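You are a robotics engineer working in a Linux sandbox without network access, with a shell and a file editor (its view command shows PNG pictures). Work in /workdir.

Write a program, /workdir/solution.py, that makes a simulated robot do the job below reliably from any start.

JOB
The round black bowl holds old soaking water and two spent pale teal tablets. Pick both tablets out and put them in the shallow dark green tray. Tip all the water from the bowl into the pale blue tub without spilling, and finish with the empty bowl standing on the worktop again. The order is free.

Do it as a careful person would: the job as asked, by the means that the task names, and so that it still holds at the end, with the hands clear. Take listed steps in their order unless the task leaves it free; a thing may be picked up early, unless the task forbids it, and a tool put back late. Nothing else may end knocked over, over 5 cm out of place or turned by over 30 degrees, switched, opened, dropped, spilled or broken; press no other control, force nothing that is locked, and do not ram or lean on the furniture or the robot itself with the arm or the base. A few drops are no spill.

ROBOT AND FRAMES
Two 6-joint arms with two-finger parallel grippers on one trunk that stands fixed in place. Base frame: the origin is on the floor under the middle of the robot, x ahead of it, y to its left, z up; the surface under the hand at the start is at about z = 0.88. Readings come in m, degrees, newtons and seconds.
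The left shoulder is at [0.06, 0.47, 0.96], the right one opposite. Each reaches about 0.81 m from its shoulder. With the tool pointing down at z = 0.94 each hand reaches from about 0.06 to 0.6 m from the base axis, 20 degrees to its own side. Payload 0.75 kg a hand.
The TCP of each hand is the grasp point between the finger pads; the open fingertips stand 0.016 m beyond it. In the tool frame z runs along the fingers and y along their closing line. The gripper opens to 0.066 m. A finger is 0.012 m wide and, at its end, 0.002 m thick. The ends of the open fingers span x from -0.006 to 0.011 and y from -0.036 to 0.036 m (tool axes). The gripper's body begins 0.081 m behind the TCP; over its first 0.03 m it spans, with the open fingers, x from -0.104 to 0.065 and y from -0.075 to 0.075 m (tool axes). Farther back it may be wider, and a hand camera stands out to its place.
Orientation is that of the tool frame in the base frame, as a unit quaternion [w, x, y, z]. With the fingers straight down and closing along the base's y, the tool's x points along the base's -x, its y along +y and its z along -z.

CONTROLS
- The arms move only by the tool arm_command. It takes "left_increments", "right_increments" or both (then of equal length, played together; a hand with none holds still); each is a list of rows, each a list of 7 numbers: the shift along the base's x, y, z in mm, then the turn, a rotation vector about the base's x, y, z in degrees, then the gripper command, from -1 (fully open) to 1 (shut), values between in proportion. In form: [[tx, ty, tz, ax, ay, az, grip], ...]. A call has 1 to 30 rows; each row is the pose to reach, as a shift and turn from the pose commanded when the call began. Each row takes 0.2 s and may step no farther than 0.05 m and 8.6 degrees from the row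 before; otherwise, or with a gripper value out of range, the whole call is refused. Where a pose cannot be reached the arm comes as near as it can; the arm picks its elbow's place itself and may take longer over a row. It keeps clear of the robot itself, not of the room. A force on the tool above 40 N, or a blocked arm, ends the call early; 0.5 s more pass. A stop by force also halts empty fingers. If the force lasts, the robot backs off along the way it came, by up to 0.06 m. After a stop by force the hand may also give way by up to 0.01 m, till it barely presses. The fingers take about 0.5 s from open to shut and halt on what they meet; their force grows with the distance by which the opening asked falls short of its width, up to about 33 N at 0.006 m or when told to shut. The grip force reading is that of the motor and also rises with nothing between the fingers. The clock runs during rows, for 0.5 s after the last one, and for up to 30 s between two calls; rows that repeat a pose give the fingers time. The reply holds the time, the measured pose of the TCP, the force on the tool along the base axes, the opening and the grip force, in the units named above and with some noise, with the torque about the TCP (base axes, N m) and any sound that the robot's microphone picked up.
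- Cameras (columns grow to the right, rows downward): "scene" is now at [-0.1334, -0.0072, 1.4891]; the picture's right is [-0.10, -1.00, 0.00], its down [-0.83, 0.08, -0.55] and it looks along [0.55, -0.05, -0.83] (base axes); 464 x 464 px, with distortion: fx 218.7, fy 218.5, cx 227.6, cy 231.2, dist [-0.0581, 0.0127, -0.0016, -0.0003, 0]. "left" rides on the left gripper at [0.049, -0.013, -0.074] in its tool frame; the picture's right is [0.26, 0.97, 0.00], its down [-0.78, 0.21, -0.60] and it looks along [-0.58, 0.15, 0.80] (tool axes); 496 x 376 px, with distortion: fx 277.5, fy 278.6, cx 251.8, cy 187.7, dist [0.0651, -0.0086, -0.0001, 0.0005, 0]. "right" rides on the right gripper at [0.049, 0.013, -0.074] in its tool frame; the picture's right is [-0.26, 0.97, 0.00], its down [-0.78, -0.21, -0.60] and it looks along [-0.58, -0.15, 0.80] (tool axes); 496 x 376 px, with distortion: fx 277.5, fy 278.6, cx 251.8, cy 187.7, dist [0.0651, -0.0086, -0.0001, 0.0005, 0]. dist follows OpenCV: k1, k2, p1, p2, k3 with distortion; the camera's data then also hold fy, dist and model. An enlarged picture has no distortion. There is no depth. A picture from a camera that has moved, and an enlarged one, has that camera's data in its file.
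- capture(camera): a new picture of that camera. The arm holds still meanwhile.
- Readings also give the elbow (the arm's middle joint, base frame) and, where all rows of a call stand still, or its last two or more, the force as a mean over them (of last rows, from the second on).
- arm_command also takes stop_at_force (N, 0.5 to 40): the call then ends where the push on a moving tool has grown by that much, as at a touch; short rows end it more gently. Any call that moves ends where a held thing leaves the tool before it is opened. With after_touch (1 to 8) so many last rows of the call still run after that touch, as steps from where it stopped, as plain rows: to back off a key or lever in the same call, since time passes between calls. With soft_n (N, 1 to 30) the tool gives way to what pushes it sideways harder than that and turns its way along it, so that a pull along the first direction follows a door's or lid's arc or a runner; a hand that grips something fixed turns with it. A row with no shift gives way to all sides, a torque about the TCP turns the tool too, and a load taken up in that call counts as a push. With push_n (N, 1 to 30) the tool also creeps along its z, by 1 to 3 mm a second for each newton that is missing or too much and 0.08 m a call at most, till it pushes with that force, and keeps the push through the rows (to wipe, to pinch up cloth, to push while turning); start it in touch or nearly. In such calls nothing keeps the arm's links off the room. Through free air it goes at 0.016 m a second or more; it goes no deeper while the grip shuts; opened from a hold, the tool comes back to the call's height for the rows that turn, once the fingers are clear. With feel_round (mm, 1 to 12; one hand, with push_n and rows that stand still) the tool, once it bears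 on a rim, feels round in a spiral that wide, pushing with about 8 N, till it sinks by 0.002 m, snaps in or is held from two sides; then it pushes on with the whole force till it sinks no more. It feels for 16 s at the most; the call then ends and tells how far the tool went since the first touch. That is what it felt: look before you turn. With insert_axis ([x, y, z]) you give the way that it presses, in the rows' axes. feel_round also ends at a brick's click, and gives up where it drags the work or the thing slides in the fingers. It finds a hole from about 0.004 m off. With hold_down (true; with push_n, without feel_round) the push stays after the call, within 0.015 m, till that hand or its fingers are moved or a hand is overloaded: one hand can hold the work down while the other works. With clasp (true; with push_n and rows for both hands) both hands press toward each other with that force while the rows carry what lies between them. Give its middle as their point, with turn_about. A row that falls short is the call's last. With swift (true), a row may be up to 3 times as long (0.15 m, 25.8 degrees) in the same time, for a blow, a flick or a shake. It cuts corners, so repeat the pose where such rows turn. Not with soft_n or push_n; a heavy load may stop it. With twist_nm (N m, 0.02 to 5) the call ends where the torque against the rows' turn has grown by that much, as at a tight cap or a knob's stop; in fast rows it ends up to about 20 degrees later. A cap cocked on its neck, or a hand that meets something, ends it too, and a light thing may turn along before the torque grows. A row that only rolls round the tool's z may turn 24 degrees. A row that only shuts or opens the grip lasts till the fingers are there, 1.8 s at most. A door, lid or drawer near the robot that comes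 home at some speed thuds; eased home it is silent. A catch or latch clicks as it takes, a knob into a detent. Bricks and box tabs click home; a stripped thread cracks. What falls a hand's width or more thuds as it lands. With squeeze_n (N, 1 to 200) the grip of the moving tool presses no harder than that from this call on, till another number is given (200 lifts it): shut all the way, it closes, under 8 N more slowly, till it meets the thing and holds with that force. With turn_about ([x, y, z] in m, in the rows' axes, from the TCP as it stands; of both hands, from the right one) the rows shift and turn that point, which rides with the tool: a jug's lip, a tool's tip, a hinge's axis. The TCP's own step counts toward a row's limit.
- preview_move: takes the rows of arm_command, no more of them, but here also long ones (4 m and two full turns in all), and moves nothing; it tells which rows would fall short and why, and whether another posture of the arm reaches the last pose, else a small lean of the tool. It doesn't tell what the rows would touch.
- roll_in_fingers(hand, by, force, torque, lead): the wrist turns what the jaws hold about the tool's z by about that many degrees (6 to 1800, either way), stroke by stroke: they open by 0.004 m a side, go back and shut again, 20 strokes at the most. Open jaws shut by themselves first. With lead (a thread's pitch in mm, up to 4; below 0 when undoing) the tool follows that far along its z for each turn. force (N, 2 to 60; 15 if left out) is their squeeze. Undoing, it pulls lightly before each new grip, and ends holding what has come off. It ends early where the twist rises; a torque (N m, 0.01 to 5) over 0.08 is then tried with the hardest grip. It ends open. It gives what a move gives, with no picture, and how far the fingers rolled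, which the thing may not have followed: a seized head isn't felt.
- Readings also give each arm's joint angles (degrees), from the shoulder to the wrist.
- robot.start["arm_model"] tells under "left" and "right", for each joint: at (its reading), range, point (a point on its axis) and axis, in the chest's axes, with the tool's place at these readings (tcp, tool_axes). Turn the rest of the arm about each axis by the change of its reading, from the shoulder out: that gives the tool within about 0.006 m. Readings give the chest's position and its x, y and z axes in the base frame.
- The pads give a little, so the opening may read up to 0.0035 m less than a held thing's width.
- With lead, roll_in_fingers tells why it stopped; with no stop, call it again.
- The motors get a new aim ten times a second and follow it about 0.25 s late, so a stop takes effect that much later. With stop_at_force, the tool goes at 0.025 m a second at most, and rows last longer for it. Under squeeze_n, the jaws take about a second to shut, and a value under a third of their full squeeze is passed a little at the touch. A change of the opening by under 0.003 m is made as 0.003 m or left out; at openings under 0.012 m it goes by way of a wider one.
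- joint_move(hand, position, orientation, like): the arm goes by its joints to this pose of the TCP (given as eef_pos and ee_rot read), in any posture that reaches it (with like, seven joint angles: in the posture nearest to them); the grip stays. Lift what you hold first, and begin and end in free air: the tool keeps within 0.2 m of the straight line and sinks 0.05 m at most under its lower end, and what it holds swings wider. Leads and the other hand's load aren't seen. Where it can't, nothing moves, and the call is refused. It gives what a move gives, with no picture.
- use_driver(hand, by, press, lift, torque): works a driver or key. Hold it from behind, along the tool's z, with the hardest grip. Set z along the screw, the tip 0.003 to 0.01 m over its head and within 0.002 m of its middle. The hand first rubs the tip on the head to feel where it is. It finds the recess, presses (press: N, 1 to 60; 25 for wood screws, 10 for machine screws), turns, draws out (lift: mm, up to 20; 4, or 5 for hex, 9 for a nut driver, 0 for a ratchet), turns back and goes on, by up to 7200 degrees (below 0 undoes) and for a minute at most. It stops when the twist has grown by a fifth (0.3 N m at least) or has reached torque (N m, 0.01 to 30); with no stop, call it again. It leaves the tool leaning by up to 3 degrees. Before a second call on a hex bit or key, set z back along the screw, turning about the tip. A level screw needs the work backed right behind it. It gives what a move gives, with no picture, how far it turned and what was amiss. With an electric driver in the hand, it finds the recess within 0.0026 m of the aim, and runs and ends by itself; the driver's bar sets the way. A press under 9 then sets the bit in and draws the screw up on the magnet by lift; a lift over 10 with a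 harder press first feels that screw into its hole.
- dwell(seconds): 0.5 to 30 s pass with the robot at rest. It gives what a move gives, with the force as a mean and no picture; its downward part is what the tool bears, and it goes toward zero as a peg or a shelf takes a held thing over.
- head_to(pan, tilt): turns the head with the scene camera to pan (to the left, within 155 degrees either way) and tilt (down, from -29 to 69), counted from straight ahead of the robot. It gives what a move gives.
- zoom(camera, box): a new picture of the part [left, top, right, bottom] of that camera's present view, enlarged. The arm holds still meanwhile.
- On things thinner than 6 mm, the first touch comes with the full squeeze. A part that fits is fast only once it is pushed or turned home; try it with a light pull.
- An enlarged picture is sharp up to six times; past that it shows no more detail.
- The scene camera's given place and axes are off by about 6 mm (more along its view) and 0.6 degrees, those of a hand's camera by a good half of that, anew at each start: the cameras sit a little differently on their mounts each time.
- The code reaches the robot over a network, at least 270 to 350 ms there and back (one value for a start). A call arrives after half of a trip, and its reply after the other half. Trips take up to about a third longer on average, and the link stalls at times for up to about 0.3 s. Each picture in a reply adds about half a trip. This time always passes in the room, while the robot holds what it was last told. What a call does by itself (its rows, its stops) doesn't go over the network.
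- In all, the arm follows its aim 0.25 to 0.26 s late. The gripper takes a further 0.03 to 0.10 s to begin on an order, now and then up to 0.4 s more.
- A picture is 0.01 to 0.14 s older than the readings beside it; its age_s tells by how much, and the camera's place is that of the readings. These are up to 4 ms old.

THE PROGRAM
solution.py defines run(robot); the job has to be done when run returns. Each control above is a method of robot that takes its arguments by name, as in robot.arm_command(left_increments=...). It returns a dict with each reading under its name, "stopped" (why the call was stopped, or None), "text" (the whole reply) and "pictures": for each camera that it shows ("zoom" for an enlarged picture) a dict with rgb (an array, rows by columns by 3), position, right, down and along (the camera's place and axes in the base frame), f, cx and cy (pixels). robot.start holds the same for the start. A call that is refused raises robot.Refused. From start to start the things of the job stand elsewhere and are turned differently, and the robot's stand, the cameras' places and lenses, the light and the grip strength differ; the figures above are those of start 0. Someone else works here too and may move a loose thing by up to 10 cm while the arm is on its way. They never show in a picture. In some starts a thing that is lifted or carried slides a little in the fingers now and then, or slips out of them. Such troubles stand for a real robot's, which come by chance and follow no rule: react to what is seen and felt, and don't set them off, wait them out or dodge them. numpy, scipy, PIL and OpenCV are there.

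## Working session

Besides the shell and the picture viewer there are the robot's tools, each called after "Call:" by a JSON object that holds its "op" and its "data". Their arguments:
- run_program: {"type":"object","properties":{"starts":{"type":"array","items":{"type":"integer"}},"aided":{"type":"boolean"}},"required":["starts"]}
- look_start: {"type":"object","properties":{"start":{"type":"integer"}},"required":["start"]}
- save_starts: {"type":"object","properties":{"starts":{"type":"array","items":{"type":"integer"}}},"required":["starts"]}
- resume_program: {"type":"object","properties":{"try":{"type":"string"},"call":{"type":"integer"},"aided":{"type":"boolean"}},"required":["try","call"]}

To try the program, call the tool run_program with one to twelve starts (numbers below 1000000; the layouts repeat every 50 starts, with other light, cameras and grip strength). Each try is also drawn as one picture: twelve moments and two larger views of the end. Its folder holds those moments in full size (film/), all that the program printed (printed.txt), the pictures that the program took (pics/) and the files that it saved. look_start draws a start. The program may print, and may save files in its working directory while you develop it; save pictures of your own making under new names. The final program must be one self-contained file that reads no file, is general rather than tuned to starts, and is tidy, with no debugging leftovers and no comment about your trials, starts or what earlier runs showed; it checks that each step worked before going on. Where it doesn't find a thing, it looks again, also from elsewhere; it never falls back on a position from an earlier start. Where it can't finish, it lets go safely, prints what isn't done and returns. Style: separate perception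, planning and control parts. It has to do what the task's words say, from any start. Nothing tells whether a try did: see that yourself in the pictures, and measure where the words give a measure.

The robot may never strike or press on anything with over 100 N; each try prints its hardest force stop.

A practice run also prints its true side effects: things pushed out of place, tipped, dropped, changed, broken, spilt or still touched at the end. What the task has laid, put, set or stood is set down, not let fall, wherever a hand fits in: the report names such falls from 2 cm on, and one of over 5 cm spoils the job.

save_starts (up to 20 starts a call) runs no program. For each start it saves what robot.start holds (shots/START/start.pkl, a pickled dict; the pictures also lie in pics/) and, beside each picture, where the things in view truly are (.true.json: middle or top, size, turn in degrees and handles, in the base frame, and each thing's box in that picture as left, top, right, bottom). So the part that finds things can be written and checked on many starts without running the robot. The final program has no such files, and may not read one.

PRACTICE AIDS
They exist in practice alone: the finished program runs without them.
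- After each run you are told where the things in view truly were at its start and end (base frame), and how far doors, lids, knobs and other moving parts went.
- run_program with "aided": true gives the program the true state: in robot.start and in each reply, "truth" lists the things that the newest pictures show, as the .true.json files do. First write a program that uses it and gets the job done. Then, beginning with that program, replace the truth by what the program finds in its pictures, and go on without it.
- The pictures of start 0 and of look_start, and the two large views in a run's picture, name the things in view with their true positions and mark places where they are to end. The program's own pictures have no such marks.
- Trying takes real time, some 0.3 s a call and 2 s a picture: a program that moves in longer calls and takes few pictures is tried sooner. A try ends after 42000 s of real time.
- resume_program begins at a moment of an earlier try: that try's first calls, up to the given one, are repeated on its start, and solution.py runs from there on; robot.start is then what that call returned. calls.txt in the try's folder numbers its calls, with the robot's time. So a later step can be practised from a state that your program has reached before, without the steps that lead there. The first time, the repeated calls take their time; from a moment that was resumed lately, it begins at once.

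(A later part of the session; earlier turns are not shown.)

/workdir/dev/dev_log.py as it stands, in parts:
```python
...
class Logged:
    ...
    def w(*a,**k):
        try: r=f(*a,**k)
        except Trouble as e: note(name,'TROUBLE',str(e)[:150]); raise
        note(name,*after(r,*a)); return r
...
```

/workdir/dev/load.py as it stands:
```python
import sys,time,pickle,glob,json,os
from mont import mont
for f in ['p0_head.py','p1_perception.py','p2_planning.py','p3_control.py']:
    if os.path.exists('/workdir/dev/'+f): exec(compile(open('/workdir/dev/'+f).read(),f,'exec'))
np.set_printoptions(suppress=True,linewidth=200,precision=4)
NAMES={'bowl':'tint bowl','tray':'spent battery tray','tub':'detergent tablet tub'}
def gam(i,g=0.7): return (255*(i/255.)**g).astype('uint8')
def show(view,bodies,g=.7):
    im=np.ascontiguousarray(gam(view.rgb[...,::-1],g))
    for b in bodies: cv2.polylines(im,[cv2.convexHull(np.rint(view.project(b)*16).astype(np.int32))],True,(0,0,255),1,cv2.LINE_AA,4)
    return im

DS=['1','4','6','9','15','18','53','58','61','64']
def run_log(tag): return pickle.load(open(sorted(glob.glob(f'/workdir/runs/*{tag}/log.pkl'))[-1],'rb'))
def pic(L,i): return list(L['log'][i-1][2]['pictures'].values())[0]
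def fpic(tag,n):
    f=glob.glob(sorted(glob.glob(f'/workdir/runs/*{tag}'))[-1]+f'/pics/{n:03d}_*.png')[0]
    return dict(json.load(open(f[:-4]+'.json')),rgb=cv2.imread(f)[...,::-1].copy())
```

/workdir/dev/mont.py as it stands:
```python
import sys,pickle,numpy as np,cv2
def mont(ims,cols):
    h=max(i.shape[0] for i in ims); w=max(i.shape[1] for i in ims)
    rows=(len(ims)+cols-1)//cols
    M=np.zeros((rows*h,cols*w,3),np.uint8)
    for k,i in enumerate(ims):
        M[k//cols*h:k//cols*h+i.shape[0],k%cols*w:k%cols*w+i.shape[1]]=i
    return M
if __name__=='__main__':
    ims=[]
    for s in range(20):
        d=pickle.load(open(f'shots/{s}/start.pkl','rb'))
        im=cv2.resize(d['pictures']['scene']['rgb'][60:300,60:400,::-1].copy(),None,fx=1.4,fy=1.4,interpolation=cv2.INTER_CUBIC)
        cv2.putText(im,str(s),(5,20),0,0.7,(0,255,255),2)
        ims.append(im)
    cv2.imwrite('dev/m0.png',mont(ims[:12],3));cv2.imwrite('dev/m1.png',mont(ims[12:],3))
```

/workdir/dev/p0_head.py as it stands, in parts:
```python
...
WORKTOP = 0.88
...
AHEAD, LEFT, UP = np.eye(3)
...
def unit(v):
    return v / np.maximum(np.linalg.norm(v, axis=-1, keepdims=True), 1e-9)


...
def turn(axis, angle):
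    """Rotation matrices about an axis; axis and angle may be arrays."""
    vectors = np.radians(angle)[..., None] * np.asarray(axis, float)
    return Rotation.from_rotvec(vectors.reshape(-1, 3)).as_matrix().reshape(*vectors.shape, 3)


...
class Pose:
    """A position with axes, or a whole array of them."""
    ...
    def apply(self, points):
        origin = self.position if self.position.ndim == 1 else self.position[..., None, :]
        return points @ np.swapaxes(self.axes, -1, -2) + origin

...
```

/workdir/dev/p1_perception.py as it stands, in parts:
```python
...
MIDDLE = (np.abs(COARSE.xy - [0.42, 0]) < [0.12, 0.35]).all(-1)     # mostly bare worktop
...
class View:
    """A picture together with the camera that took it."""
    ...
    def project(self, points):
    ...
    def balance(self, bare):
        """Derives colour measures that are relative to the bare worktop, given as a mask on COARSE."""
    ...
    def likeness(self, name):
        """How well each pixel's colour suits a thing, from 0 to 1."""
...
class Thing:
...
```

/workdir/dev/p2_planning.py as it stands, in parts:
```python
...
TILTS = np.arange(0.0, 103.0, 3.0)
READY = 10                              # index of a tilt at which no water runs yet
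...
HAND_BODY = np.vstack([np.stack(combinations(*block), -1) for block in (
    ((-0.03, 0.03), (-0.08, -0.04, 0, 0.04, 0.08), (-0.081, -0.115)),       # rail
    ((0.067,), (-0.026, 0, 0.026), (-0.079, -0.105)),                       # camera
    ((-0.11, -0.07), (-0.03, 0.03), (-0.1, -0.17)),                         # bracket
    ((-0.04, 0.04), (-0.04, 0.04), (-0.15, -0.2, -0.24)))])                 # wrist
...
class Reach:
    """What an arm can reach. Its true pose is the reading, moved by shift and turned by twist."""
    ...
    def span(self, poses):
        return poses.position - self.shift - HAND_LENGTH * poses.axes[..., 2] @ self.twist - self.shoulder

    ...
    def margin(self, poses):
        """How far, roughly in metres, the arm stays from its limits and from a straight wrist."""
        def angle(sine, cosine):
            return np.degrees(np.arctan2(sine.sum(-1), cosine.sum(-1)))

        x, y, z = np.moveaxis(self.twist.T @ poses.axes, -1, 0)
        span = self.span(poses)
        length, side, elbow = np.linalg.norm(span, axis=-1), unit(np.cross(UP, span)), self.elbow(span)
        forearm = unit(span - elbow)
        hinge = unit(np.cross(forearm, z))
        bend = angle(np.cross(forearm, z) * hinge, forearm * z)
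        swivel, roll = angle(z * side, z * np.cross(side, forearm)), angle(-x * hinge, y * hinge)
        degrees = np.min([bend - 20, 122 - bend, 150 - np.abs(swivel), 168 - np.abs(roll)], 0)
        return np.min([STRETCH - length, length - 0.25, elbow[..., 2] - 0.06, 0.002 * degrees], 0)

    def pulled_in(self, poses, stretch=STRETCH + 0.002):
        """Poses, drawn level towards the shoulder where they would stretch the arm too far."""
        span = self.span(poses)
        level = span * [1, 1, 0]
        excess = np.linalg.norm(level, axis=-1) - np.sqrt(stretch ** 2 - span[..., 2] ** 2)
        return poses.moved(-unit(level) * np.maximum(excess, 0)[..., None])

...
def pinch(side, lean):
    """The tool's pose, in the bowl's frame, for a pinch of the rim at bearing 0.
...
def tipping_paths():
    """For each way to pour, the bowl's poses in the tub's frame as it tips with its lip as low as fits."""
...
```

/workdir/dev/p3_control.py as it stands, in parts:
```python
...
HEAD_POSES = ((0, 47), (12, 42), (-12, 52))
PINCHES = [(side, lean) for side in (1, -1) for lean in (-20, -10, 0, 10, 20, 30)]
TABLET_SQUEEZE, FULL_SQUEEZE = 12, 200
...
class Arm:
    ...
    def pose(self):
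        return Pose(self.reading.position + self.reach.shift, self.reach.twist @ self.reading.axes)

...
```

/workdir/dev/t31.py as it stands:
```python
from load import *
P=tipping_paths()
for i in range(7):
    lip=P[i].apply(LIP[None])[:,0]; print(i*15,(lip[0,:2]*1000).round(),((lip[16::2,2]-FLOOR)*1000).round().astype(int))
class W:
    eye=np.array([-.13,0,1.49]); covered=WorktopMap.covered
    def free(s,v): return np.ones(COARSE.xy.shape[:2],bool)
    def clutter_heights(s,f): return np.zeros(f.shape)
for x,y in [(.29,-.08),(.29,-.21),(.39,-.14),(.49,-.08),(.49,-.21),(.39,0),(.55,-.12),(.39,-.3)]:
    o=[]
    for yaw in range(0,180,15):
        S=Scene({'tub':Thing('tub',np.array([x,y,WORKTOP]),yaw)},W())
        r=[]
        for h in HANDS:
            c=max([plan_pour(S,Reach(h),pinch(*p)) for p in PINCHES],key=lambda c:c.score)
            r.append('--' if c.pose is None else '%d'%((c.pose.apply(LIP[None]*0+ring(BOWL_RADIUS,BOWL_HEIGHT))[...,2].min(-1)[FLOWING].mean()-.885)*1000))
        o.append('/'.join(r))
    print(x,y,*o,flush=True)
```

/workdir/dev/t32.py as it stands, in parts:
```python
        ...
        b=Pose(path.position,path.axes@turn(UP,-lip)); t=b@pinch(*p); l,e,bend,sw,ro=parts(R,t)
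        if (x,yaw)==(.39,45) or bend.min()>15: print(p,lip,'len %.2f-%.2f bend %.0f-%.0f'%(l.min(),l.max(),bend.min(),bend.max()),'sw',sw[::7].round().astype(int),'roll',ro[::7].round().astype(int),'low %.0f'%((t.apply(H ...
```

```bash
cd /workdir/dev; cat > t34.py <<'E'
from load import *
def parts(self,poses):
    def angle(sine, cosine): return np.degrees(np.arctan2(sine.sum(-1), cosine.sum(-1)))
    x, y, z = np.moveaxis(self.twist.T @ poses.axes, -1, 0); span = self.span(poses)
    length, side, elbow = np.linalg.norm(span, axis=-1), unit(np.cross(UP, span)), self.elbow(span)
    forearm = unit(span - elbow); hinge = unit(np.cross(forearm, z))
    return length,elbow[...,2],angle(np.cross(forearm, z) * hinge, forearm * z),angle(z * side, z * np.cross(side, forearm)), angle(-x * hinge, y * hinge)
R=Reach('right')
stretch = np.interp(TILTS, TILTS[[0, READY - 1, READY]], [0.52, 0.575, 1.0])
for x,y,yaw in [(.39,-.14,60),(.39,-.14,75),(.34,-.185,47),(.335,-.198,72),(.489,-.125,44),(.3,-.16,53)]:
  print(x,y,yaw); out=[]
  for k in (0,12):
   path=(Thing('tub',np.array([x,y,WORKTOP]),yaw).pose@tipping_paths())[k]
   for p in [(s,l) for s in (1,-1) for l in range(-30,31,10)]:
    for lip in range(60,301,15):
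        b=Pose(path.position,path.axes@turn(UP,-lip)); t=R.pulled_in(b@pinch(*p),stretch); l,e,bend,sw,ro=parts(R,t)
        low=(t.apply(HAND_BODY)[...,2].min()-.88)*1000
        m=min(bend.min()-20,122-bend.max(),150-abs(sw).max(),168-abs(ro).max(),(.598-l.max())*500,(l.min()-.25)*500,low-29)
        out.append((m,k,p,lip,'len %.2f-%.2f bend %.0f-%.0f'%(l.min(),l.max(),bend.min(),bend.max()),'sw',sw[::5].round().astype(int),'roll',ro[::5].round().astype(int),'low %.0f'%low))
  for o in sorted(out,key=lambda o:-o[0])[:5]: print('  %.0f'%o[0],*o[1:])
E
python3 t34.py
```

```text
0.39 -0.14 60
  13 12 (1, -20) 150 len 0.28-0.57 bend 35-103 sw [  9  12  16  25  44  79 110] roll [-48 -45 -41 -27  -5  34  70] low 43
  12 12 (1, -30) 165 len 0.32-0.57 bend 54-105 sw [21 25 30 39 55 76 95] roll [-59 -55 -50 -30  -8  21  47] low 44
  11 12 (1, -20) 165 len 0.29-0.57 bend 42-101 sw [ 13  17  22  33  54  85 108] roll [-60 -57 -51 -34  -9  27  56] low 40
  10 12 (-1, -30) 270 len 0.32-0.58 bend 34-112 sw [-2  2  7 13 26 53 90] roll [ 21  23  25  33  47  77 116] low 42
  9 12 (1, -30) 150 len 0.31-0.58 bend 47-108 sw [16 19 23 30 44 68 92] roll [-47 -44 -40 -24  -5  25  55] low 50
0.39 -0.14 75
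  15 12 (1, -20) 120 len 0.28-0.56 bend 35-104 sw [ -5   0   6  16  36  71 102] roll [-10  -8  -5   5  25  63  97] low 47
  15 12 (1, -20) 135 len 0.30-0.57 bend 44-105 sw [ 0  5 12 23 41 70 95] roll [-23 -21 -16  -4  17  49  78] low 47
  14 12 (1, -20) 150 len 0.32-0.57 bend 51-104 sw [ 5 11 18 29 47 72 92] roll [-36 -33 -28 -12   9  38  63] low 43
  11 12 (1, -30) 105 len 0.28-0.57 bend 31-111 sw [-10  -5   0   7  20  49  89] roll [ 3  4  6 11 24 53 96] low 52
  11 12 (1, -20) 165 len 0.34-0.57 bend 58-103 sw [ 9 16 23 35 54 75 92] roll [-49 -45 -39 -21   1  28  50] low 40
0.34 -0.185 47
  -10 12 (1, -30) 180 len 0.23-0.53 bend 48-96 sw [ 28  31  37  51  72  96 111] roll [-79 -72 -59 -36  -8  24  49] low 37
  -11 12 (-1, 30) 195 len 0.24-0.53 bend 50-90 sw [ 30  35  43  62  85 105 115] roll [  90  100  114  142  173 -158 -136] low 18
  -11 12 (-1, -30) 285 len 0.23-0.54 bend 32-111 sw [ 10  12  15  22  38  72 108] roll [ -2   1   8  19  39  77 118] low 22
  -12 12 (1, -30) 195 len 0.24-0.52 bend 50-90 sw [ 30  35  44  63  85 105 115] roll [-90 -79 -65 -37  -6  22  43] low 17
  -12 12 (-1, -30) 165 len 0.23-0.52 bend 47-89 sw [ -30  -35  -44  -63  -87 -108 -119] roll [ 92  81  67  38   6 -24 -45] low 17
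0.335 -0.198 72
  14 12 (1, -30) 165 len 0.30-0.55 bend 67-108 sw [17 23 29 40 54 70 82] roll [-50 -45 -34 -15   5  29  50] low 44
  12 12 (1, -30) 150 len 0.28-0.55 bend 61-110 sw [11 16 22 32 46 65 80] roll [-38 -34 -25  -9  10  35  59] low 50
  11 12 (-1, -30) 270 len 0.29-0.55 bend 48-111 sw [-7 -1  6 16 32 57 80] roll [ 31  33  38  48  66  93 121] low 42
  9 12 (-1, -30) 255 len 0.27-0.55 bend 38-109 sw [-13  -8  -1   8  24  53  83] roll [ 43  44  46  54  69  99 133] low 52
  8 12 (1, -30) 180 len 0.32-0.54 bend 72-104 sw [21 28 36 48 62 76 85] roll [-61 -55 -42 -21   0  22  41] low 37
0.489 -0.125 44
  -2 12 (-1, -20) 180 len 0.33-0.60 bend 23-92 sw [ -20  -20  -21  -29  -52 -109 -142] roll [ 89  86  86  68  40 -22 -60] low 36
  -2 12 (-1, -30) 180 len 0.35-0.60 bend 37-92 sw [ -29  -31  -32  -42  -63  -98 -124] roll [ 86  82  83  57  28 -14 -47] low 37
  -5 12 (1, -10) 180 len 0.33-0.61 bend 21-95 sw [  9  11  13  21  44 106 141] roll [-83 -81 -82 -68 -42  23  60] low 36
  -5 12 (1, -10) 195 len 0.34-0.60 bend 25-92 sw [ 11  13  16  27  56 111 138] roll [-96 -93 -92 -76 -44  15  45] low 24
  -6 12 (-1, 10) 180 len 0.33-0.61 bend 20-95 sw [  9  11  13  20  43 108 142] roll [  96   98   97  111  137 -156 -118] low 36
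0.3 -0.16 53
  -12 12 (-1, 30) 195 len 0.23-0.52 bend 49-90 sw [ 30  35  44  63  86 106 116] roll [  89  100  114  143  173 -157 -136] low 18
  -12 12 (1, -30) 195 len 0.23-0.52 bend 50-90 sw [ 30  35  44  63  86 105 115] roll [-90 -79 -65 -36  -6  23  44] low 17
  -12 12 (-1, -30) 165 len 0.23-0.52 bend 49-90 sw [ -30  -35  -44  -63  -87 -107 -117] roll [ 91  80  66  37   6 -24 -45] low 17
  -14 12 (1, -30) 180 len 0.22-0.53 bend 47-96 sw [ 28  31  37  51  72  96 112] roll [-79 -71 -59 -36  -8  25  50] low 37
  -14 12 (1, 30) 165 len 0.22-0.52 bend 48-90 sw [ -30  -35  -44  -63  -87 -107 -118] roll [ -88  -99 -113 -142 -173  157  135] low 18
```

```bash
cd /workdir/dev; sed -i 's/STRETCH - length, length - 0.25,/STRETCH - length, length - 0.2,/' p2_planning.py; sed -i 's/for lean in (-20, -10, 0, 10, 20, 30)\]/for lean in range(-30, 31, 10)]/' p3_control.py; time python3 t31.py | tail -8; python3 t20.py | cut -d'|' -f1,4- 
```

```text
0.29 -0.08 25/25 27/25 25/25 25/25 25/25 25/25 36/25 28/25 28/25 36/25 25/25 25/25
0.29 -0.21 --/25 --/25 --/25 --/36 --/26 --/25 --/25 --/25 --/25 --/25 --/25 48/25
0.39 -0.14 38/25 41/25 45/25 41/25 36/25 36/25 40/25 46/25 --/25 46/25 40/25 36/25
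0.49 -0.08 41/25 38/25 45/28 48/37 38/28 41/25 41/25 46/25 --/25 --/25 --/25 46/25
0.49 -0.21 --/25 --/25 --/26 --/25 --/25 --/25 --/25 --/25 --/25 --/25 --/25 --/25
0.39 0 25/25 25/25 25/36 25/31 25/36 25/36 25/25 36/25 36/25 31/25 36/25 25/25
0.55 -0.12 --/25 --/36 --/37 --/28 --/36 --/25 --/25 --/25 --/25 --/25 --/25 --/26
0.39 -0.3 --/25 --/25 --/26 --/25 --/25 --/25 --/25 --/25 --/25 --/25 --/25 --/25
real	1m16.061s
user	1m14.180s
sys	0m0.889s
Traceback (most recent call last):
  File "/workdir/dev/t20.py", line 24, in <module>
    o.append('%s lean %.0f to %.0f lip %s'%(a.hand,lean_of(h),bearing(P.axes[-1][:,2]),((lips[[0,10,12,14,16,18,20,22,24,26,28,30,32,35]]-.885)*1000).round().astype(int)))
                                                                                         ~~~~^^^^^^^^^^^^^^^^^^^^^^^^^^^^^^^^^^^^^^^^^^^^
IndexError: index 35 is out of bounds for axis 0 with size 35
```

```bash
cd /workdir/dev; cat notes.py replay.py tr.py pics.py fp.py t28.py; python3 notes.py 012_start2 | cut -c1-200 | head -120
```

```text
import pickle,sys,glob
L=pickle.load(open(glob.glob(f'/workdir/runs/*{sys.argv[1]}/log.pkl')[0],'rb'))
for n,t in L['notes']:
    if len(sys.argv)<3 or any(w in t for w in sys.argv[2:]): print(n,t.replace('np.float64','').replace('array','').replace('  ',' '))
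# replays a logged run offline as far as the calls agree in name; use for debugging perception/planning
import sys,pickle,glob,traceback
from load import *
exec(compile(open('/workdir/dev/dev_log.py').read(),'dev_log.py','exec'))
class End(BaseException): pass
class R:
    replay=True
    class Refused(Exception): pass
    def __init__(s,L,n): s.start=L['start']; s.log=L['log'][:n]; s.i=0
    def __getattr__(s,n):
        def f(**k):
            if s.i>=len(s.log) or s.log[s.i][0]!=n: raise End(s.i,n,k)
            s.i+=1; return s.log[s.i-1][2]
        return f
def replay(tag,n=None):
    global JOB,LOG
    LOG=Logged(R(run_log(tag),n)); JOB=Job(LOG)
    try: JOB.do()
    except End as e: print('replay ended',str(e.args)[:200])
    return JOB,LOG
if __name__=='__main__':
    replay(sys.argv[1],int(sys.argv[2]) if len(sys.argv)>2 else None)
    for n,t in LOG.notes[-12:]: print(n,t)
# tr.py RUN [lo hi] : changes of the true places during a run
import pickle,sys,glob,numpy as np
L=pickle.load(open(sorted(glob.glob(f'/workdir/runs/*{sys.argv[1]}/log.pkl'))[-1],'rb'))
lo,hi=(int(sys.argv[2]),int(sys.argv[3])) if len(sys.argv)>3 else (0,9999)
S={'tint bowl':'bowl','spent battery tray':'tray','detergent tablet tub':'tub','cleaning tablet':'tab'}
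last={}
for i,(n,k,o) in enumerate(L['log']):
    out=[]; cur={}
    for t in o.get('truth',[]):
        if t['name'] in S: cur.setdefault(S[t['name']],[]).append(np.r_[t['centre'],t['tilt']/3000])
    for key,vs in cur.items():
        for v in vs:
            if not any(np.abs(v-w).max()<.0016 for w in last.get(key,[])):
                out.append('%s(%.0f %.0f %.0f%s)'%(key,*v[:3]*1000,' t%.0f'%(v[3]*3000) if v[3] else '')); 
                l=last.setdefault(key,[])
                if len(l)>=(2 if key=='tab' else 1):
                    others=[w for w in l if not any(u is not v and np.abs(u-w).max()<.0016 for u in vs)] or l
                    w=min(others,key=lambda w:np.abs(v-w).max()); last[key]=l=[u for u in l if u is not w]
                l.append(v)
    if out and lo<=i+1<=hi: print(i+1,n[:4],*out,end=' | ')
print()
import pickle,sys,glob,cv2,numpy as np
from mont import mont
L=pickle.load(open(glob.glob(f'/workdir/runs/*{sys.argv[1]}/log.pkl')[0],'rb'))
lo,hi=int(sys.argv[2]),int(sys.argv[3]); cams=sys.argv[4].split(','); sc=float(sys.argv[5]) if len(sys.argv)>5 else .8
ims=[]
for i,(n,k,o) in enumerate(L['log']):
    for c,p in o['pictures'].items():
        if lo<=i+1<=hi and (c in cams or cams==['all']):
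            im=cv2.resize((255*(p['rgb'][...,::-1]/255.)**.75).astype('uint8'),None,fx=sc,fy=sc,interpolation=cv2.INTER_AREA); cv2.putText(im,str(i+1),(4,18),0,.6,(0,255,255),2); ims.append(im)
cv2.imwrite('/workdir/dev/v.png',mont(ims,min(len(ims),int(1900/ims[0].shape[1]),int(np.ceil(len(ims)**.5*1.3)))))
# fp.py RUN scale cols n1 n2 ... : montage of a run's pics by file number
import sys,glob,cv2,numpy as np
from mont import mont
d=sorted(glob.glob(f'/workdir/runs/*{sys.argv[1]}'))[-1]; sc=float(sys.argv[2]); ims=[]
for n in sys.argv[4:]:
    for f in glob.glob(f'{d}/pics/{int(n):03d}_*.png'):
        im=cv2.imread(f); im=cv2.resize((255*(im/255.)**.75).astype('uint8'),None,fx=sc,fy=sc,interpolation=cv2.INTER_AREA); cv2.putText(im,n,(4,18),0,.6,(0,255,255),2); ims.append(im)
cv2.imwrite('/workdir/dev/v.png',mont(ims,int(sys.argv[3])))
from load import *
ims=[]
for tag in sys.argv[1:]:
    L=run_log(tag); z=[i+1 for i,(n,k,o) in enumerate(L['log']) if n=='zoom']
    box=L['log'][z[-2]-1][1]['box']; same=[i for i in z if abs(L['log'][i-1][1]['box'][2]-L['log'][i-1][1]['box'][0]-box[2]+box[0])<3 and L['log'][i-3][0]=='capture']
    a,b=View(pic(L,same[-1])).balance(MIDDLE),View(pic(L,z[-2])).balance(MIDDLE)
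    T={t['name']:t for t in L['start']['truth']}; c=np.array(T[NAMES['tub']]['centre'])
    G=Grid(.0008,c[:2]-.18,c[:2]+.18).at(WORKTOP)
    A,B=[v.from_above(v.brightness,G)[::-1,::-1] for v in (a,b)]
    d=B/(A+.05); d=d/cv2.medianBlur(d,5) if 0 else d-cv2.GaussianBlur(d,(0,0),8)
    ims+=[np.dstack([np.clip(B*150,0,255)]*3).astype('uint8'),np.dstack([np.clip(128+d*700,0,255)]*3).astype('uint8')]
cv2.imwrite('v.png',mont(ims[::2]+ims[1::2],len(ims)//2))
4 find_vessel bowl bowl(0.3366 0.1389 y-0 s0.98)
5 range_error [-0.0003 0.0002 0.0015]
6 find_vessel bowl bowl(0.3352 0.1379 y-0 s0.99)
6 find_vessel tray tray(0.5078 0.1211 y112 s0.83)
6 find_vessel tub tub(0.3840 -0.1320 y1 s1.00)
9 survey None
10 find_tablets []
12 look left True [-8.4 -1.6 -7. ] [-4.7 1.  0.3] mount [ 1.1 -3. -7.2] 0.4507
14 look left True [-9.9 -0.8 0.8] [-4.2 2.8 0.9] mount [-0.4 0.4 1. ] 0.6148
14 find_vessel bowl bowl(0.3364 0.1381 y-0 s0.77)
14 find_tablets [tablet(0.3511 0.1309 y0 s1.00) tablet(0.3208 0.1440 y0 s0.70)]
17 look left False [-9.9 -0.8 0.8] [-4.2 2.8 0.9] mount [-0.4 0.4 1. ] 0.6148
17 pick_tablet TROUBLE the left camera did not see enough of the worktop
17 move_tablets TROUBLE the left camera did not see enough of the worktop
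21 find_vessel bowl bowl(0.3365 0.1389 y-0 s0.98)
22 range_error [ 0.   -0.   -0.0001]
23 find_vessel bowl bowl(0.3352 0.1378 y-0 s0.99)
23 find_vessel tray tray(0.5078 0.1211 y112 s0.83)
23 find_vessel tub tub(0.3837 -0.1320 y1 s1.00)
26 survey None
27 find_tablets []
29 look left True [-9.9 -0.2 0.5] [-4.1 2.8 0.6] mount [-0.4 0.4 1. ] 0.6148
29 find_vessel bowl bowl(0.3364 0.1381 y-0 s0.80)
29 find_tablets [tablet(0.3510 0.1307 y0 s1.00) tablet(0.3206 0.1439 y0 s0.66)]
32 look left True [-10.7  2.  -0.2] [-4.2 2.6 0.2] mount [-0.4 0.4 1. ] 0.6148
32 find_tablets [tablet(0.3232 0.1451 y-0 s0.49)]
32 find_vessel bowl bowl(0.3350 0.1377 y-0 s0.53)
32 find_tablets [tablet(0.3508 0.1320 y0 s0.61) tablet(0.3232 0.1451 y-0 s0.49)]
33 set_gap left 0.032 -> 0.032
35 look left False [-10.7  2.  -0.2] [-4.2 2.6 0.2] mount [-0.4 0.4 1. ] 0.6148
35 find_tablets [tablet(0.3201 0.1499 y-0 s0.53)]
35 pick_tablet False
39 look left True [-10.  0.  1.1] [-4.1 2.9 0.6] mount [-0.4 0.4 1. ] 0.6148
39 find_tablets [tablet(0.3204 0.1440 y0 s0.67)]
39 find_vessel bowl bowl(0.3362 0.1381 y-0 s0.89)
39 find_tablets [tablet(0.3507 0.1310 y0 s1.00) tablet(0.3204 0.1440 y0 s0.67)]
40 set_gap left 0.032 -> 0.032
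42 look left True [-10.9 -2.6  2.3] [-4.1 2.6 1.9] mount [-0.4 0.4 1. ] 0.6148
42 find_tablets [tablet(0.3203 0.1443 y-0 s0.63)]
54 lower left miss [ 0.3 -0.3 0.2] F 13.1 P[0.3254 0.1417 0.9002] yaw-28 lean-9 margin 0.0875
55 set_gap left 0.0 -> 0.0226
57 pick_tablet True
61 look left True [-10.6  2.8  0.7] [-4.2 2.  0.4] mount [-0.4 0.4 1. ] 0.6148
61 find_vessel tray None
62 has_left bowl True
62 find_vessel bowl bowl(0.3317 0.1349 y-0 s0.97)
62 has_left tray False
62 has_left tub False
62 anything_moved False
64 has_left bowl False
64 has_left tray False
64 has_left tub False
64 anything_moved False
78 lower left miss [ 0.2 -1. -3.3] F 10.1 P[0.5054 0.1278 0.8998] yaw110 lean-13 margin 0.0437
79 set_gap left 0.035 -> 0.0346
85 look left True [-10.9  2.1  0.4] [-4.  2.1 -0.1] mount [-0.4 0.4 1. ] 0.6148
85 find_vessel tray tray(0.4977 0.1189 y114 s0.51)
85 find_tablets []
85 place_tablet TROUBLE the tablet does not show in the tray
85 move_tablets TROUBLE the tablet does not show in the tray
88 find_vessel bowl bowl(0.3329 0.1362 y-0 s0.98)
89 range_error [-0.0001 0.0001 0.0007]
90 find_vessel bowl bowl(0.3318 0.1350 y-0 s0.97)
90 find_vessel tray tray(0.5007 0.1183 y112 s0.80)
90 find_vessel tub tub(0.3837 -0.1318 y1 s1.00)
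93 survey None
94 find_tablets [tablet(0.5040 0.1176 y0 s0.98)]
96 look left True [-10.3 -1.7  0.9] [-4.1 2.8 1.2] mount [-0.4 0.4 1. ] 0.6148
96 find_vessel bowl bowl(0.3347 0.1350 y-0 s0.70)
96 find_tablets [tablet(0.3487 0.1288 y0 s0.84)]
99 look left True [-12.  -1.  0.8] [-4.1 2.8 1.8] mount [-0.4 0.4 1. ] 0.6148
99 find_tablets [tablet(0.3462 0.1293 y0 s0.78)]
99 find_vessel bowl bowl(0.3323 0.1351 y0 s0.69)
99 find_tablets [tablet(0.3462 0.1293 y0 s0.78)]
100 set_gap left 0.032 -> 0.0316
102 look left False [-12.  -1.  0.8] [-4.1 2.8 1.8] mount [-0.4 0.4 1. ] 0.6148
102 find_tablets []
102 find_vessel bowl bowl(0.3317 0.1352 y0 s0.66)
102 find_tablets []
102 pick_tablet False
105 look left True [-9.2 -0.7 1.2] [-4.1 4.2 1.8] mount [-0.4 0.4 1. ] 0.6148
105 find_tablets [tablet(0.3468 0.1294 y-0 s1.00)]
105 find_vessel bowl bowl(0.3337 0.1352 y0 s0.88)
105 find_tablets [tablet(0.3468 0.1294 y-0 s1.00)]
106 set_gap left 0.032 -> 0.0319
108 look left False [-9.2 -0.7 1.2] [-4.1 4.2 1.8] mount [-0.4 0.4 1. ] 0.6148
108 find_tablets []
108 find_vessel bowl bowl(0.3339 0.1354 y0 s0.79)
108 find_tablets []
108 pick_tablet False
112 look left True [-12.3 -0.8  0.1] [-4.  2.9 1.8] mount [-0.4 0.4 1. ] 0.6148
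112 find_tablets [tablet(0.3465 0.1293 y0 s0.90)]
112 find_vessel bowl bowl(0.3322 0.1350 y0 s0.77)
112 find_tablets [tablet(0.3465 0.1293 y0 s0.90)]
113 set_gap left 0.032 -> 0.032
115 look left False [-12.3 -0.8  0.1] [-4.  2.9 1.8] mount [-0.4 0.4 1. ] 0.6148
115 find_tablets []
115 find_vessel bowl bowl(0.3312 0.1353 y0 s0.62)
115 find_tablets []
115 pick_tablet False
120 look left True [-11.6 -0.1 -0.1] [-3.4 3.1 1.9] mount [-0.4 0.4 1. ] 0.6148
120 find_tablets [tablet(0.3490 0.1289 y0 s0.64)]
120 find_vessel bowl bowl(0.3324 0.1352 y0 s0.66)
120 find_tablets [tablet(0.3490 0.1289 y0 s0.64)]
121 set_gap left 0.032 -> 0.032
123 look left True [-10.5  0.1  0.4] [-3.5 2.8 2.1] mount [-0.4 0.4 1. ] 0.6148
123 find_tablets [tablet(0.3487 0.1291 y0 s0.68)]
136 lower left miss [ 2. -1.3 1.2] F 10.4 P[0.3484 0.1292 0.9014] yaw-20 lean16 margin 0.0617
137 set_gap left 0.0 -> 0.0227
139 pick_tablet True
142 look left True [-9.6 2.8 -1.2] [-3.8 2.7 0.4] mount [-0.4 0.4 1. ] 0.6148
142 find_vessel tray tray(0.5008 0.1178 y116 s0.46)
142 find_tablets []
144 has_left bowl True
144 find_vessel bowl bowl(0.3306 0.1405 y0 s0.94)
144 has_left tray False
144 has_left tub False
144 anything_moved False
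159 lower left miss [ 0.5 -0.4 -0.1] F 13.2 P[0.4694 0.1182 0.9014] yaw30 lean13 margin 0.044
160 set_gap left 0.035 -> 0.0347
```

```bash
cd /workdir/dev
python3 pics.py 012_start2 12 166 left 0.75
```

```text
(no output)
```

View /workdir/dev/v.png

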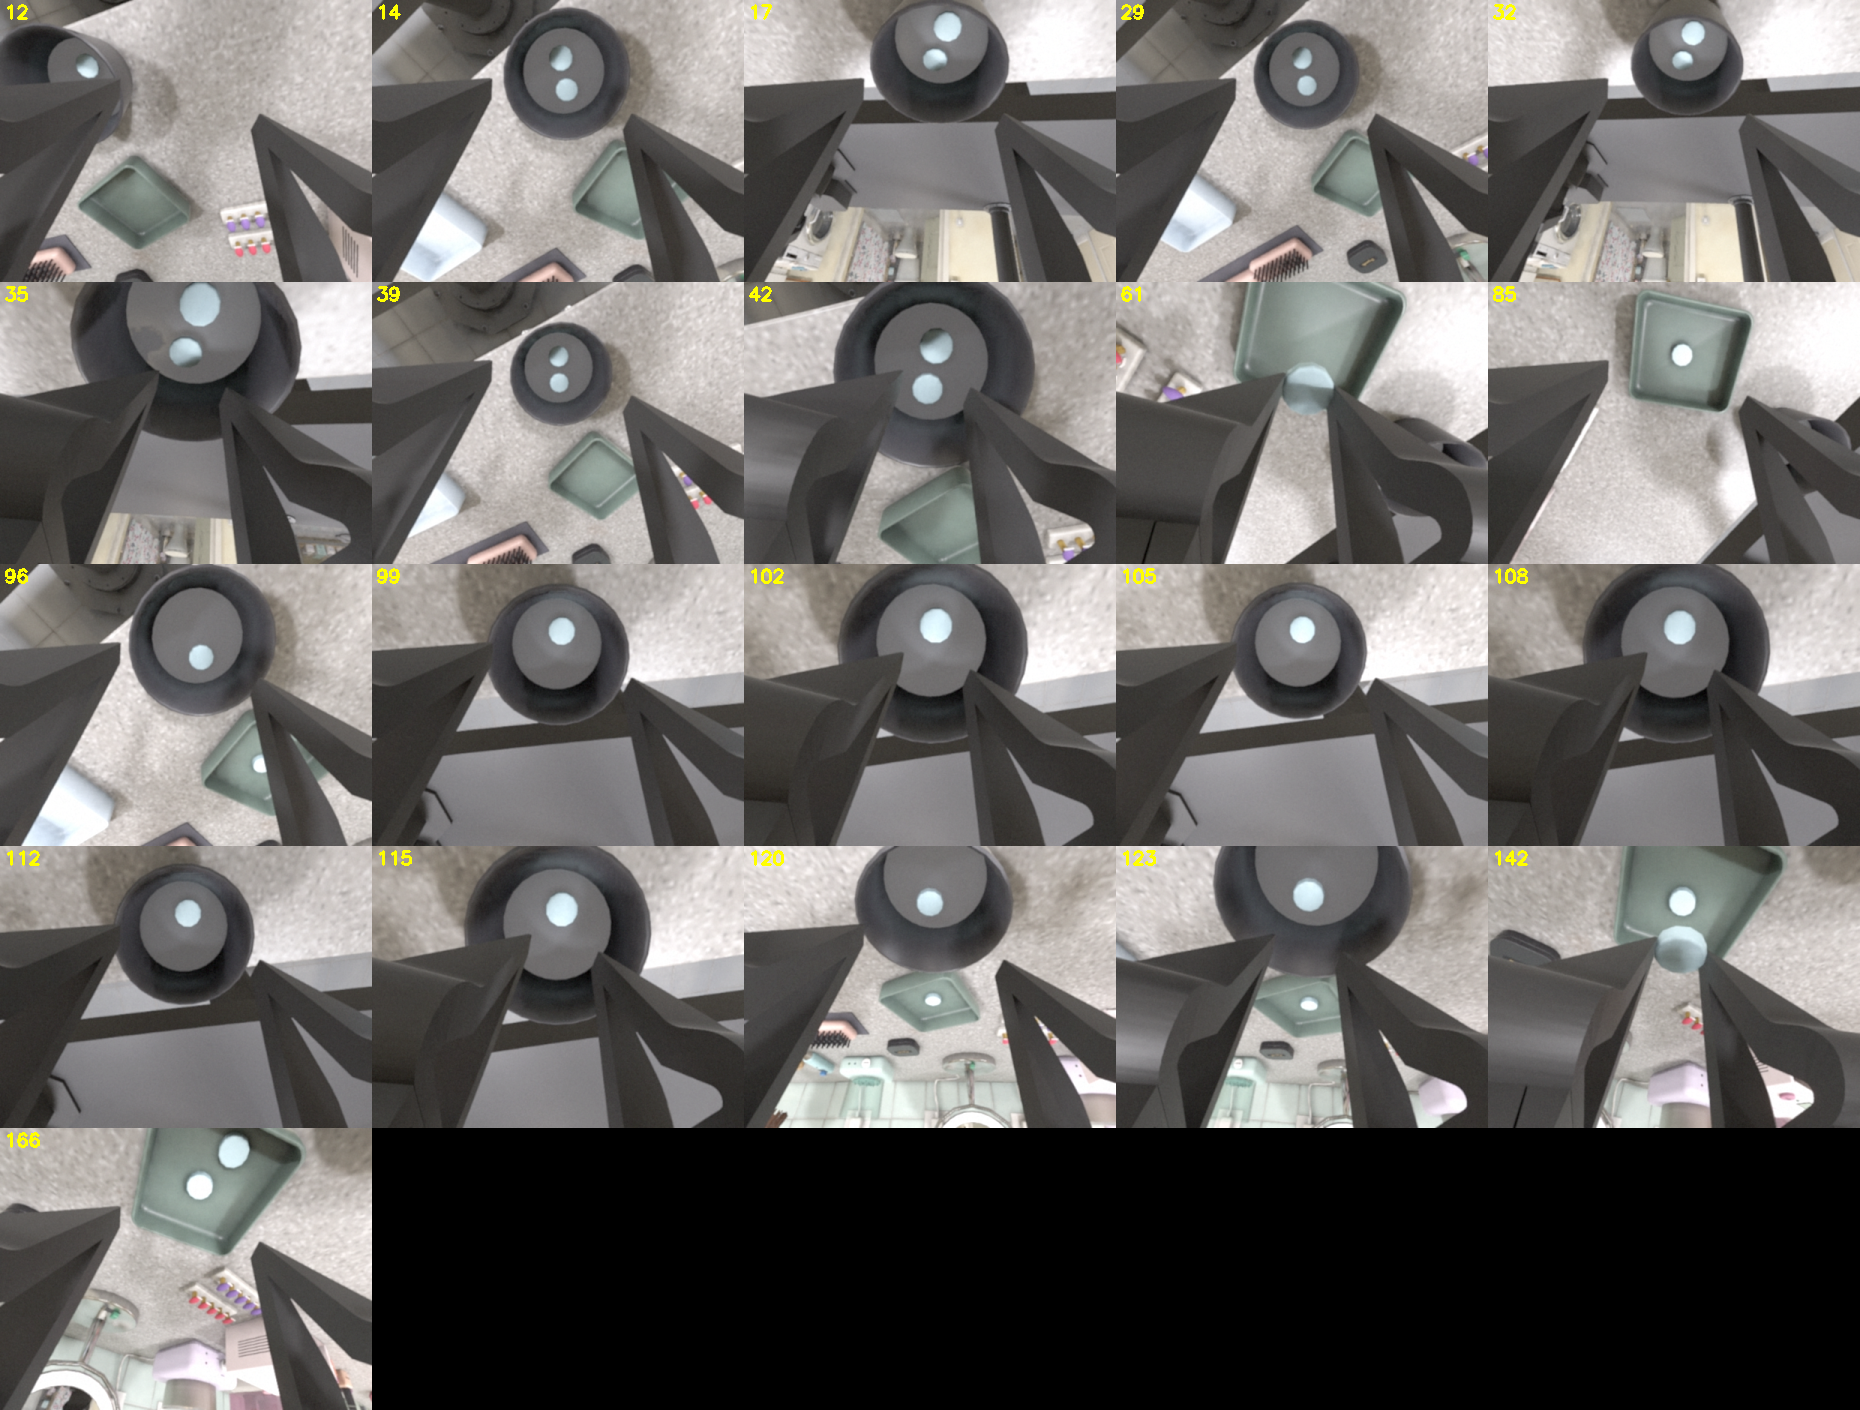

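```bash
cd /workdir/dev; cat > t35.py <<'E'
from load import *
L=run_log('012_start2')
for n in (14,32,35,85,99,102,105,108,115,120,142,166):
    v=View(pic(L,n)).balance(MIDDLE); T=[t for t in L['log'][n-1][2]['truth'] if t['name']=='cleaning tablet']
    g=cv2.GaussianBlur(v.rgb,(0,0),3)
    # brightest teal-ish near projected truth
    o=[]
    for t in T:
        p=v.project(np.array(t['centre'])).astype(int)
        y0,x0=max(p[1]-35,0),max(p[0]-35,0); w=(g[...,1]+g[...,2]-g[...,0])[y0:p[1]+35,x0:p[0]+35]
        if w.size==0: continue
        a,b=np.unravel_index(w.argmax(),w.shape); a+=y0;b+=x0
        o.append('rgb%s l%.2f g%.2f b%.2f'%(g[a,b].round().astype(int),v.light[a,b],v.greenness[a,b],v.blueness[a,b]))
    print(n,(v.rgb[100,100].mean()/v.brightness[100,100]).round(),*o)
E
python3 t35.py; for s in 3 4 6; do echo == $s; python3 notes.py 012_start$s | grep -v "has_left\|anything_moved\|survey\|range_err\|set_gap" | cut -c1-130 | awk '{a[NR]=$0} /TROUBLE/ && !/move_tablets/ {for(i=NR-5;i<=NR;i++) if(i>last) print a[i]; last=NR; print ""}'; done
```

```text
14 177.0 rgb[190 216 227] l0.20 g0.16 b0.07 rgb[190 216 227] l0.20 g0.16 b0.07
32 211.0 rgb[217 244 254] l0.12 g0.15 b0.05 rgb[219 243 247] l0.15 g0.13 b0.02
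35 170.0 rgb[194 220 231] l0.24 g0.15 b0.06 rgb[198 224 235] l0.27 g0.14 b0.06
85 188.0 rgb[197 190 187] l0.02 g0.00 b-0.00 rgb[243 252 252] l0.29 g0.07 b0.02
99 169.0 rgb[209 236 247] l0.32 g0.14 b0.05 rgb[208 235 247] l0.31 g0.14 b0.05
102 176.0 rgb[220 250 254] l0.31 g0.17 b0.02
105 191.0 rgb[224 252 254] l0.25 g0.15 b0.02 rgb[224 252 254] l0.25 g0.15 b0.02
108 162.0 rgb[211 238 249] l0.36 g0.15 b0.06
115 175.0 rgb[220 249 255] l0.32 g0.16 b0.03
120 175.0 rgb[216 247 253] l0.31 g0.18 b0.06 rgb[247 250 251] l0.37 g0.05 b0.03
142 189.0 rgb[215 242 249] l0.22 g0.16 b0.05 rgb[234 254 254] l0.27 g0.12 b0.02
166 201.0 rgb[219 248 254] l0.18 g0.16 b0.05 rgb[217 246 253] l0.17 g0.16 b0.05
== 3
47 find_tablets []
50 find_vessel bowl bowl(0.2925 0.0946 y-0 s0.98)
61 lower left miss [ 1.5 -1.6 -0.7] F 11.3 P[0.469 0.0682 0.9014] yaw-85 lean15 margin 0.0398
70 look left True [-3.3 16.4 -8.4] [4.1 0.1 1.1] mount [-2.5 0.6 1.4] 0.6449
70 find_vessel tray None
70 place_tablet TROUBLE the tray is not where it was

== 4
185 find_vessel bowl bowl(0.4049 0.0226 y-0 s0.99)
185 bring_bowl_nearer None
187 look right True [ 0.5 10.8 -1.4] [ 2.3 1. -0. ] mount [-1.8 -1.9 2.6] 0.6562
189 look right True [ 0.9 3.4 -0.1] [0.8 2.5 0.4] mount [-1.8 -1.9 2.6] 0.6562
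189 find_vessel bowl None
189 take_bowl TROUBLE the bowl is not where it was

194 find_vessel tub tub(0.4894 -0.1157 y43 s1.00)
198 find_tablets [tablet(0.6207 0.1062 y-0 s0.98) tablet(0.6413 0.0801 y-0 s0.98)]
198 move_tablets None
200 look right True [ 1.  3.6 -0.7] [0.9 2.5 0.1] mount [-1.8 -1.9 2.6] 0.6562
200 find_vessel bowl None
200 take_bowl TROUBLE the bowl is not where it was

== 6
121 find_tablets [tablet(0.4213 0.1034 y-0 s0.74) tablet(0.4243 0.1314 y0 s0.70)]
121 place_tablet None
121 move_tablets None
124 look right True [ 0.7 1.9 -1.9] [-1.4 1.4 -1.2] mount [ 2.3 -2.  0.3] 0.6414
124 find_vessel bowl None
124 take_bowl TROUBLE the bowl is not where it was
```

```bash
cd /workdir/dev; python3 - <<'E'
from load import *
ims=[]
for tag,n in [('012_start3',70),('012_start4',189),('012_start4',200),('012_start6',124)]:
    L=run_log(tag); v=View(pic(L,n)).balance(MIDDLE); ims.append(np.ascontiguousarray(gam(v.rgb[...,::-1],.8)))
for (tag,n),name in zip([('012_start3',70),('012_start4',189),('012_start4',200),('012_start6',124)],['tray','bowl','bowl','bowl']):
    L=run_log(tag); v=View(pic(L,n)).balance(MIDDLE); ims.append(np.dstack([(v.likeness(name)*255).astype('uint8')]*3))
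cv2.imwrite('v.png',mont([cv2.resize(i,None,fx=.8,fy=.8) for i in ims],4))
E
python3 notes.py 012_start4 | grep -v "has_left\|anything_moved\|survey\|range_err\|set_gap\|find_vessel tub" | cut -c1-110 | head -75
```

```text
4 find_vessel bowl bowl(0.3986 0.1781 y-0 s1.00)
6 find_vessel bowl bowl(0.3968 0.1767 y0 s0.98)
6 find_vessel tray tray(0.6398 0.0723 y-3 s0.99)
10 find_tablets []
12 look left True [ 3.8 7.9 -2. ] [ 2.1 -2.4 -3.8] mount [-5.1 -3.4 0.8] 0.4675
14 look left True [ 3.4 4.5 -1.8] [ 2.5 -2.6 -1.1] mount [-2.9 -0.2 2.7] 0.6398
14 find_vessel bowl bowl(0.3977 0.1773 y0 s0.93)
14 find_tablets [tablet(0.4127 0.1842 y-0 s1.00) tablet(0.3825 0.1708 y0 s0.60)]
17 look left True [ 3.9 5.2 -4.1] [ 2.5 -1.5 -1.3] mount [-2.9 -0.2 2.7] 0.6398
17 find_tablets []
17 find_vessel bowl bowl(0.3989 0.1774 y0 s0.79)
17 find_tablets [tablet(0.4128 0.1843 y0 s0.69)]
17 pick_tablet False
19 look left True [ 3.7 5.2 -4.5] [ 2.4 -1.5 -1.4] mount [-2.9 -0.2 2.7] 0.6398
19 find_tablets []
19 find_vessel bowl bowl(0.3990 0.1774 y0 s0.77)
19 find_tablets [tablet(0.4128 0.1843 y0 s0.62)]
19 pick_tablet False
21 look left True [ 3.8 5.2 -4.3] [ 2.4 -1.5 -1.4] mount [-2.9 -0.2 2.7] 0.6398
21 find_tablets []
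21 find_vessel bowl bowl(0.3990 0.1774 y0 s0.71)
21 find_tablets [tablet(0.4130 0.1844 y0 s0.56)]
21 pick_tablet False
23 look left True [ 3.9 5.2 -4.3] [ 2.4 -1.5 -1.4] mount [-2.9 -0.2 2.7] 0.6398
23 find_tablets []
23 find_vessel bowl bowl(0.3990 0.1775 y0 s0.76)
23 find_tablets [tablet(0.4129 0.1843 y0 s0.57)]
23 pick_tablet False
25 look left True [ 3.9 5.2 -4.5] [ 2.4 -1.5 -1.4] mount [-2.9 -0.2 2.7] 0.6398
25 find_tablets []
25 find_vessel bowl bowl(0.3990 0.1774 y0 s0.78)
25 find_tablets [tablet(0.4129 0.1843 y0 s0.58)]
25 pick_tablet False
27 look left True [ 3.8 5. -4.6] [ 2.4 -1.5 -1.4] mount [-2.9 -0.2 2.7] 0.6398
27 find_tablets []
27 find_vessel bowl bowl(0.3990 0.1774 y-0 s0.80)
27 find_tablets [tablet(0.4129 0.1843 y0 s0.65)]
27 pick_tablet False
27 move_tablets TROUBLE the tablets did not get into the tray
31 find_vessel bowl bowl(0.3985 0.1781 y-0 s1.00)
33 find_vessel bowl bowl(0.3968 0.1767 y0 s0.98)
33 find_vessel tray tray(0.6398 0.0722 y-3 s1.00)
37 find_tablets []
39 look left True [ 3.  3.5 -1.8] [ 2.4 -2.6 -0.7] mount [-2.9 -0.2 2.7] 0.6398
39 find_vessel bowl bowl(0.3978 0.1773 y0 s0.89)
39 find_tablets [tablet(0.4127 0.1842 y-0 s1.00) tablet(0.3828 0.1710 y0 s0.62)]
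42 look left True [ 3.6 4. -4.5] [ 2.5 -1.4 -0.9] mount [-2.9 -0.2 2.7] 0.6398
42 find_tablets []
42 find_vessel bowl bowl(0.3989 0.1774 y-0 s0.67)
42 find_tablets [tablet(0.4128 0.1843 y0 s0.60)]
42 pick_tablet False
44 look left True [ 4.2 4.3 -4.5] [ 2.4 -1.4 -0.9] mount [-2.9 -0.2 2.7] 0.6398
44 find_tablets []
44 find_vessel bowl bowl(0.3991 0.1775 y-0 s0.63)
44 find_tablets [tablet(0.4130 0.1844 y0 s0.58)]
44 pick_tablet False
46 look left True [ 4.2 4.2 -4.5] [ 2.4 -1.4 -0.9] mount [-2.9 -0.2 2.7] 0.6398
46 find_tablets [tablet(0.3797 0.1684 y-0 s0.60)]
46 find_vessel bowl bowl(0.3992 0.1775 y-0 s0.62)
46 find_tablets [tablet(0.3842 0.1710 y-0 s0.46) tablet(0.4131 0.1844 y-0 s0.57)]
49 look left False [ 4.2 4.2 -4.5] [ 2.4 -1.4 -0.9] mount [-2.9 -0.2 2.7] 0.6398
49 find_tablets []
49 find_vessel bowl bowl(0.3997 0.1750 y-0 s0.47)
49 find_tablets [tablet(0.3812 0.1658 y-0 s0.51) tablet(0.4137 0.1829 y0 s0.79)]
49 pick_tablet False
53 look left True [4. 3.3 0.2] [ 2.1 -3.1 -1.4] mount [-2.9 -0.2 2.7] 0.6398
53 find_tablets [tablet(0.4117 0.1839 y-0 s0.69)]
53 find_vessel bowl bowl(0.3971 0.1763 y-0 s0.85)
53 find_tablets [tablet(0.4117 0.1839 y-0 s0.69)]
56 look left True [4.8 4. 0.6] [ 2.3 -2.7 -2. ] mount [-2.9 -0.2 2.7] 0.6398
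56 find_tablets [tablet(0.4143 0.1856 y0 s0.61)]
69 lower left miss [ 0.9 -0.7 0.9] F 12.7 P[0.4145 0.1854 0.9015] yaw26 lean14 margin 0.0873
72 pick_tablet True
75 look left True [-2.1 1.2 1.4] [ 2.9 -2.7 -2. ] mount [-2.9 -0.2 2.7] 0.6398
75 find_vessel tray tray(0.6396 0.0724 y-5 s0.89)
```

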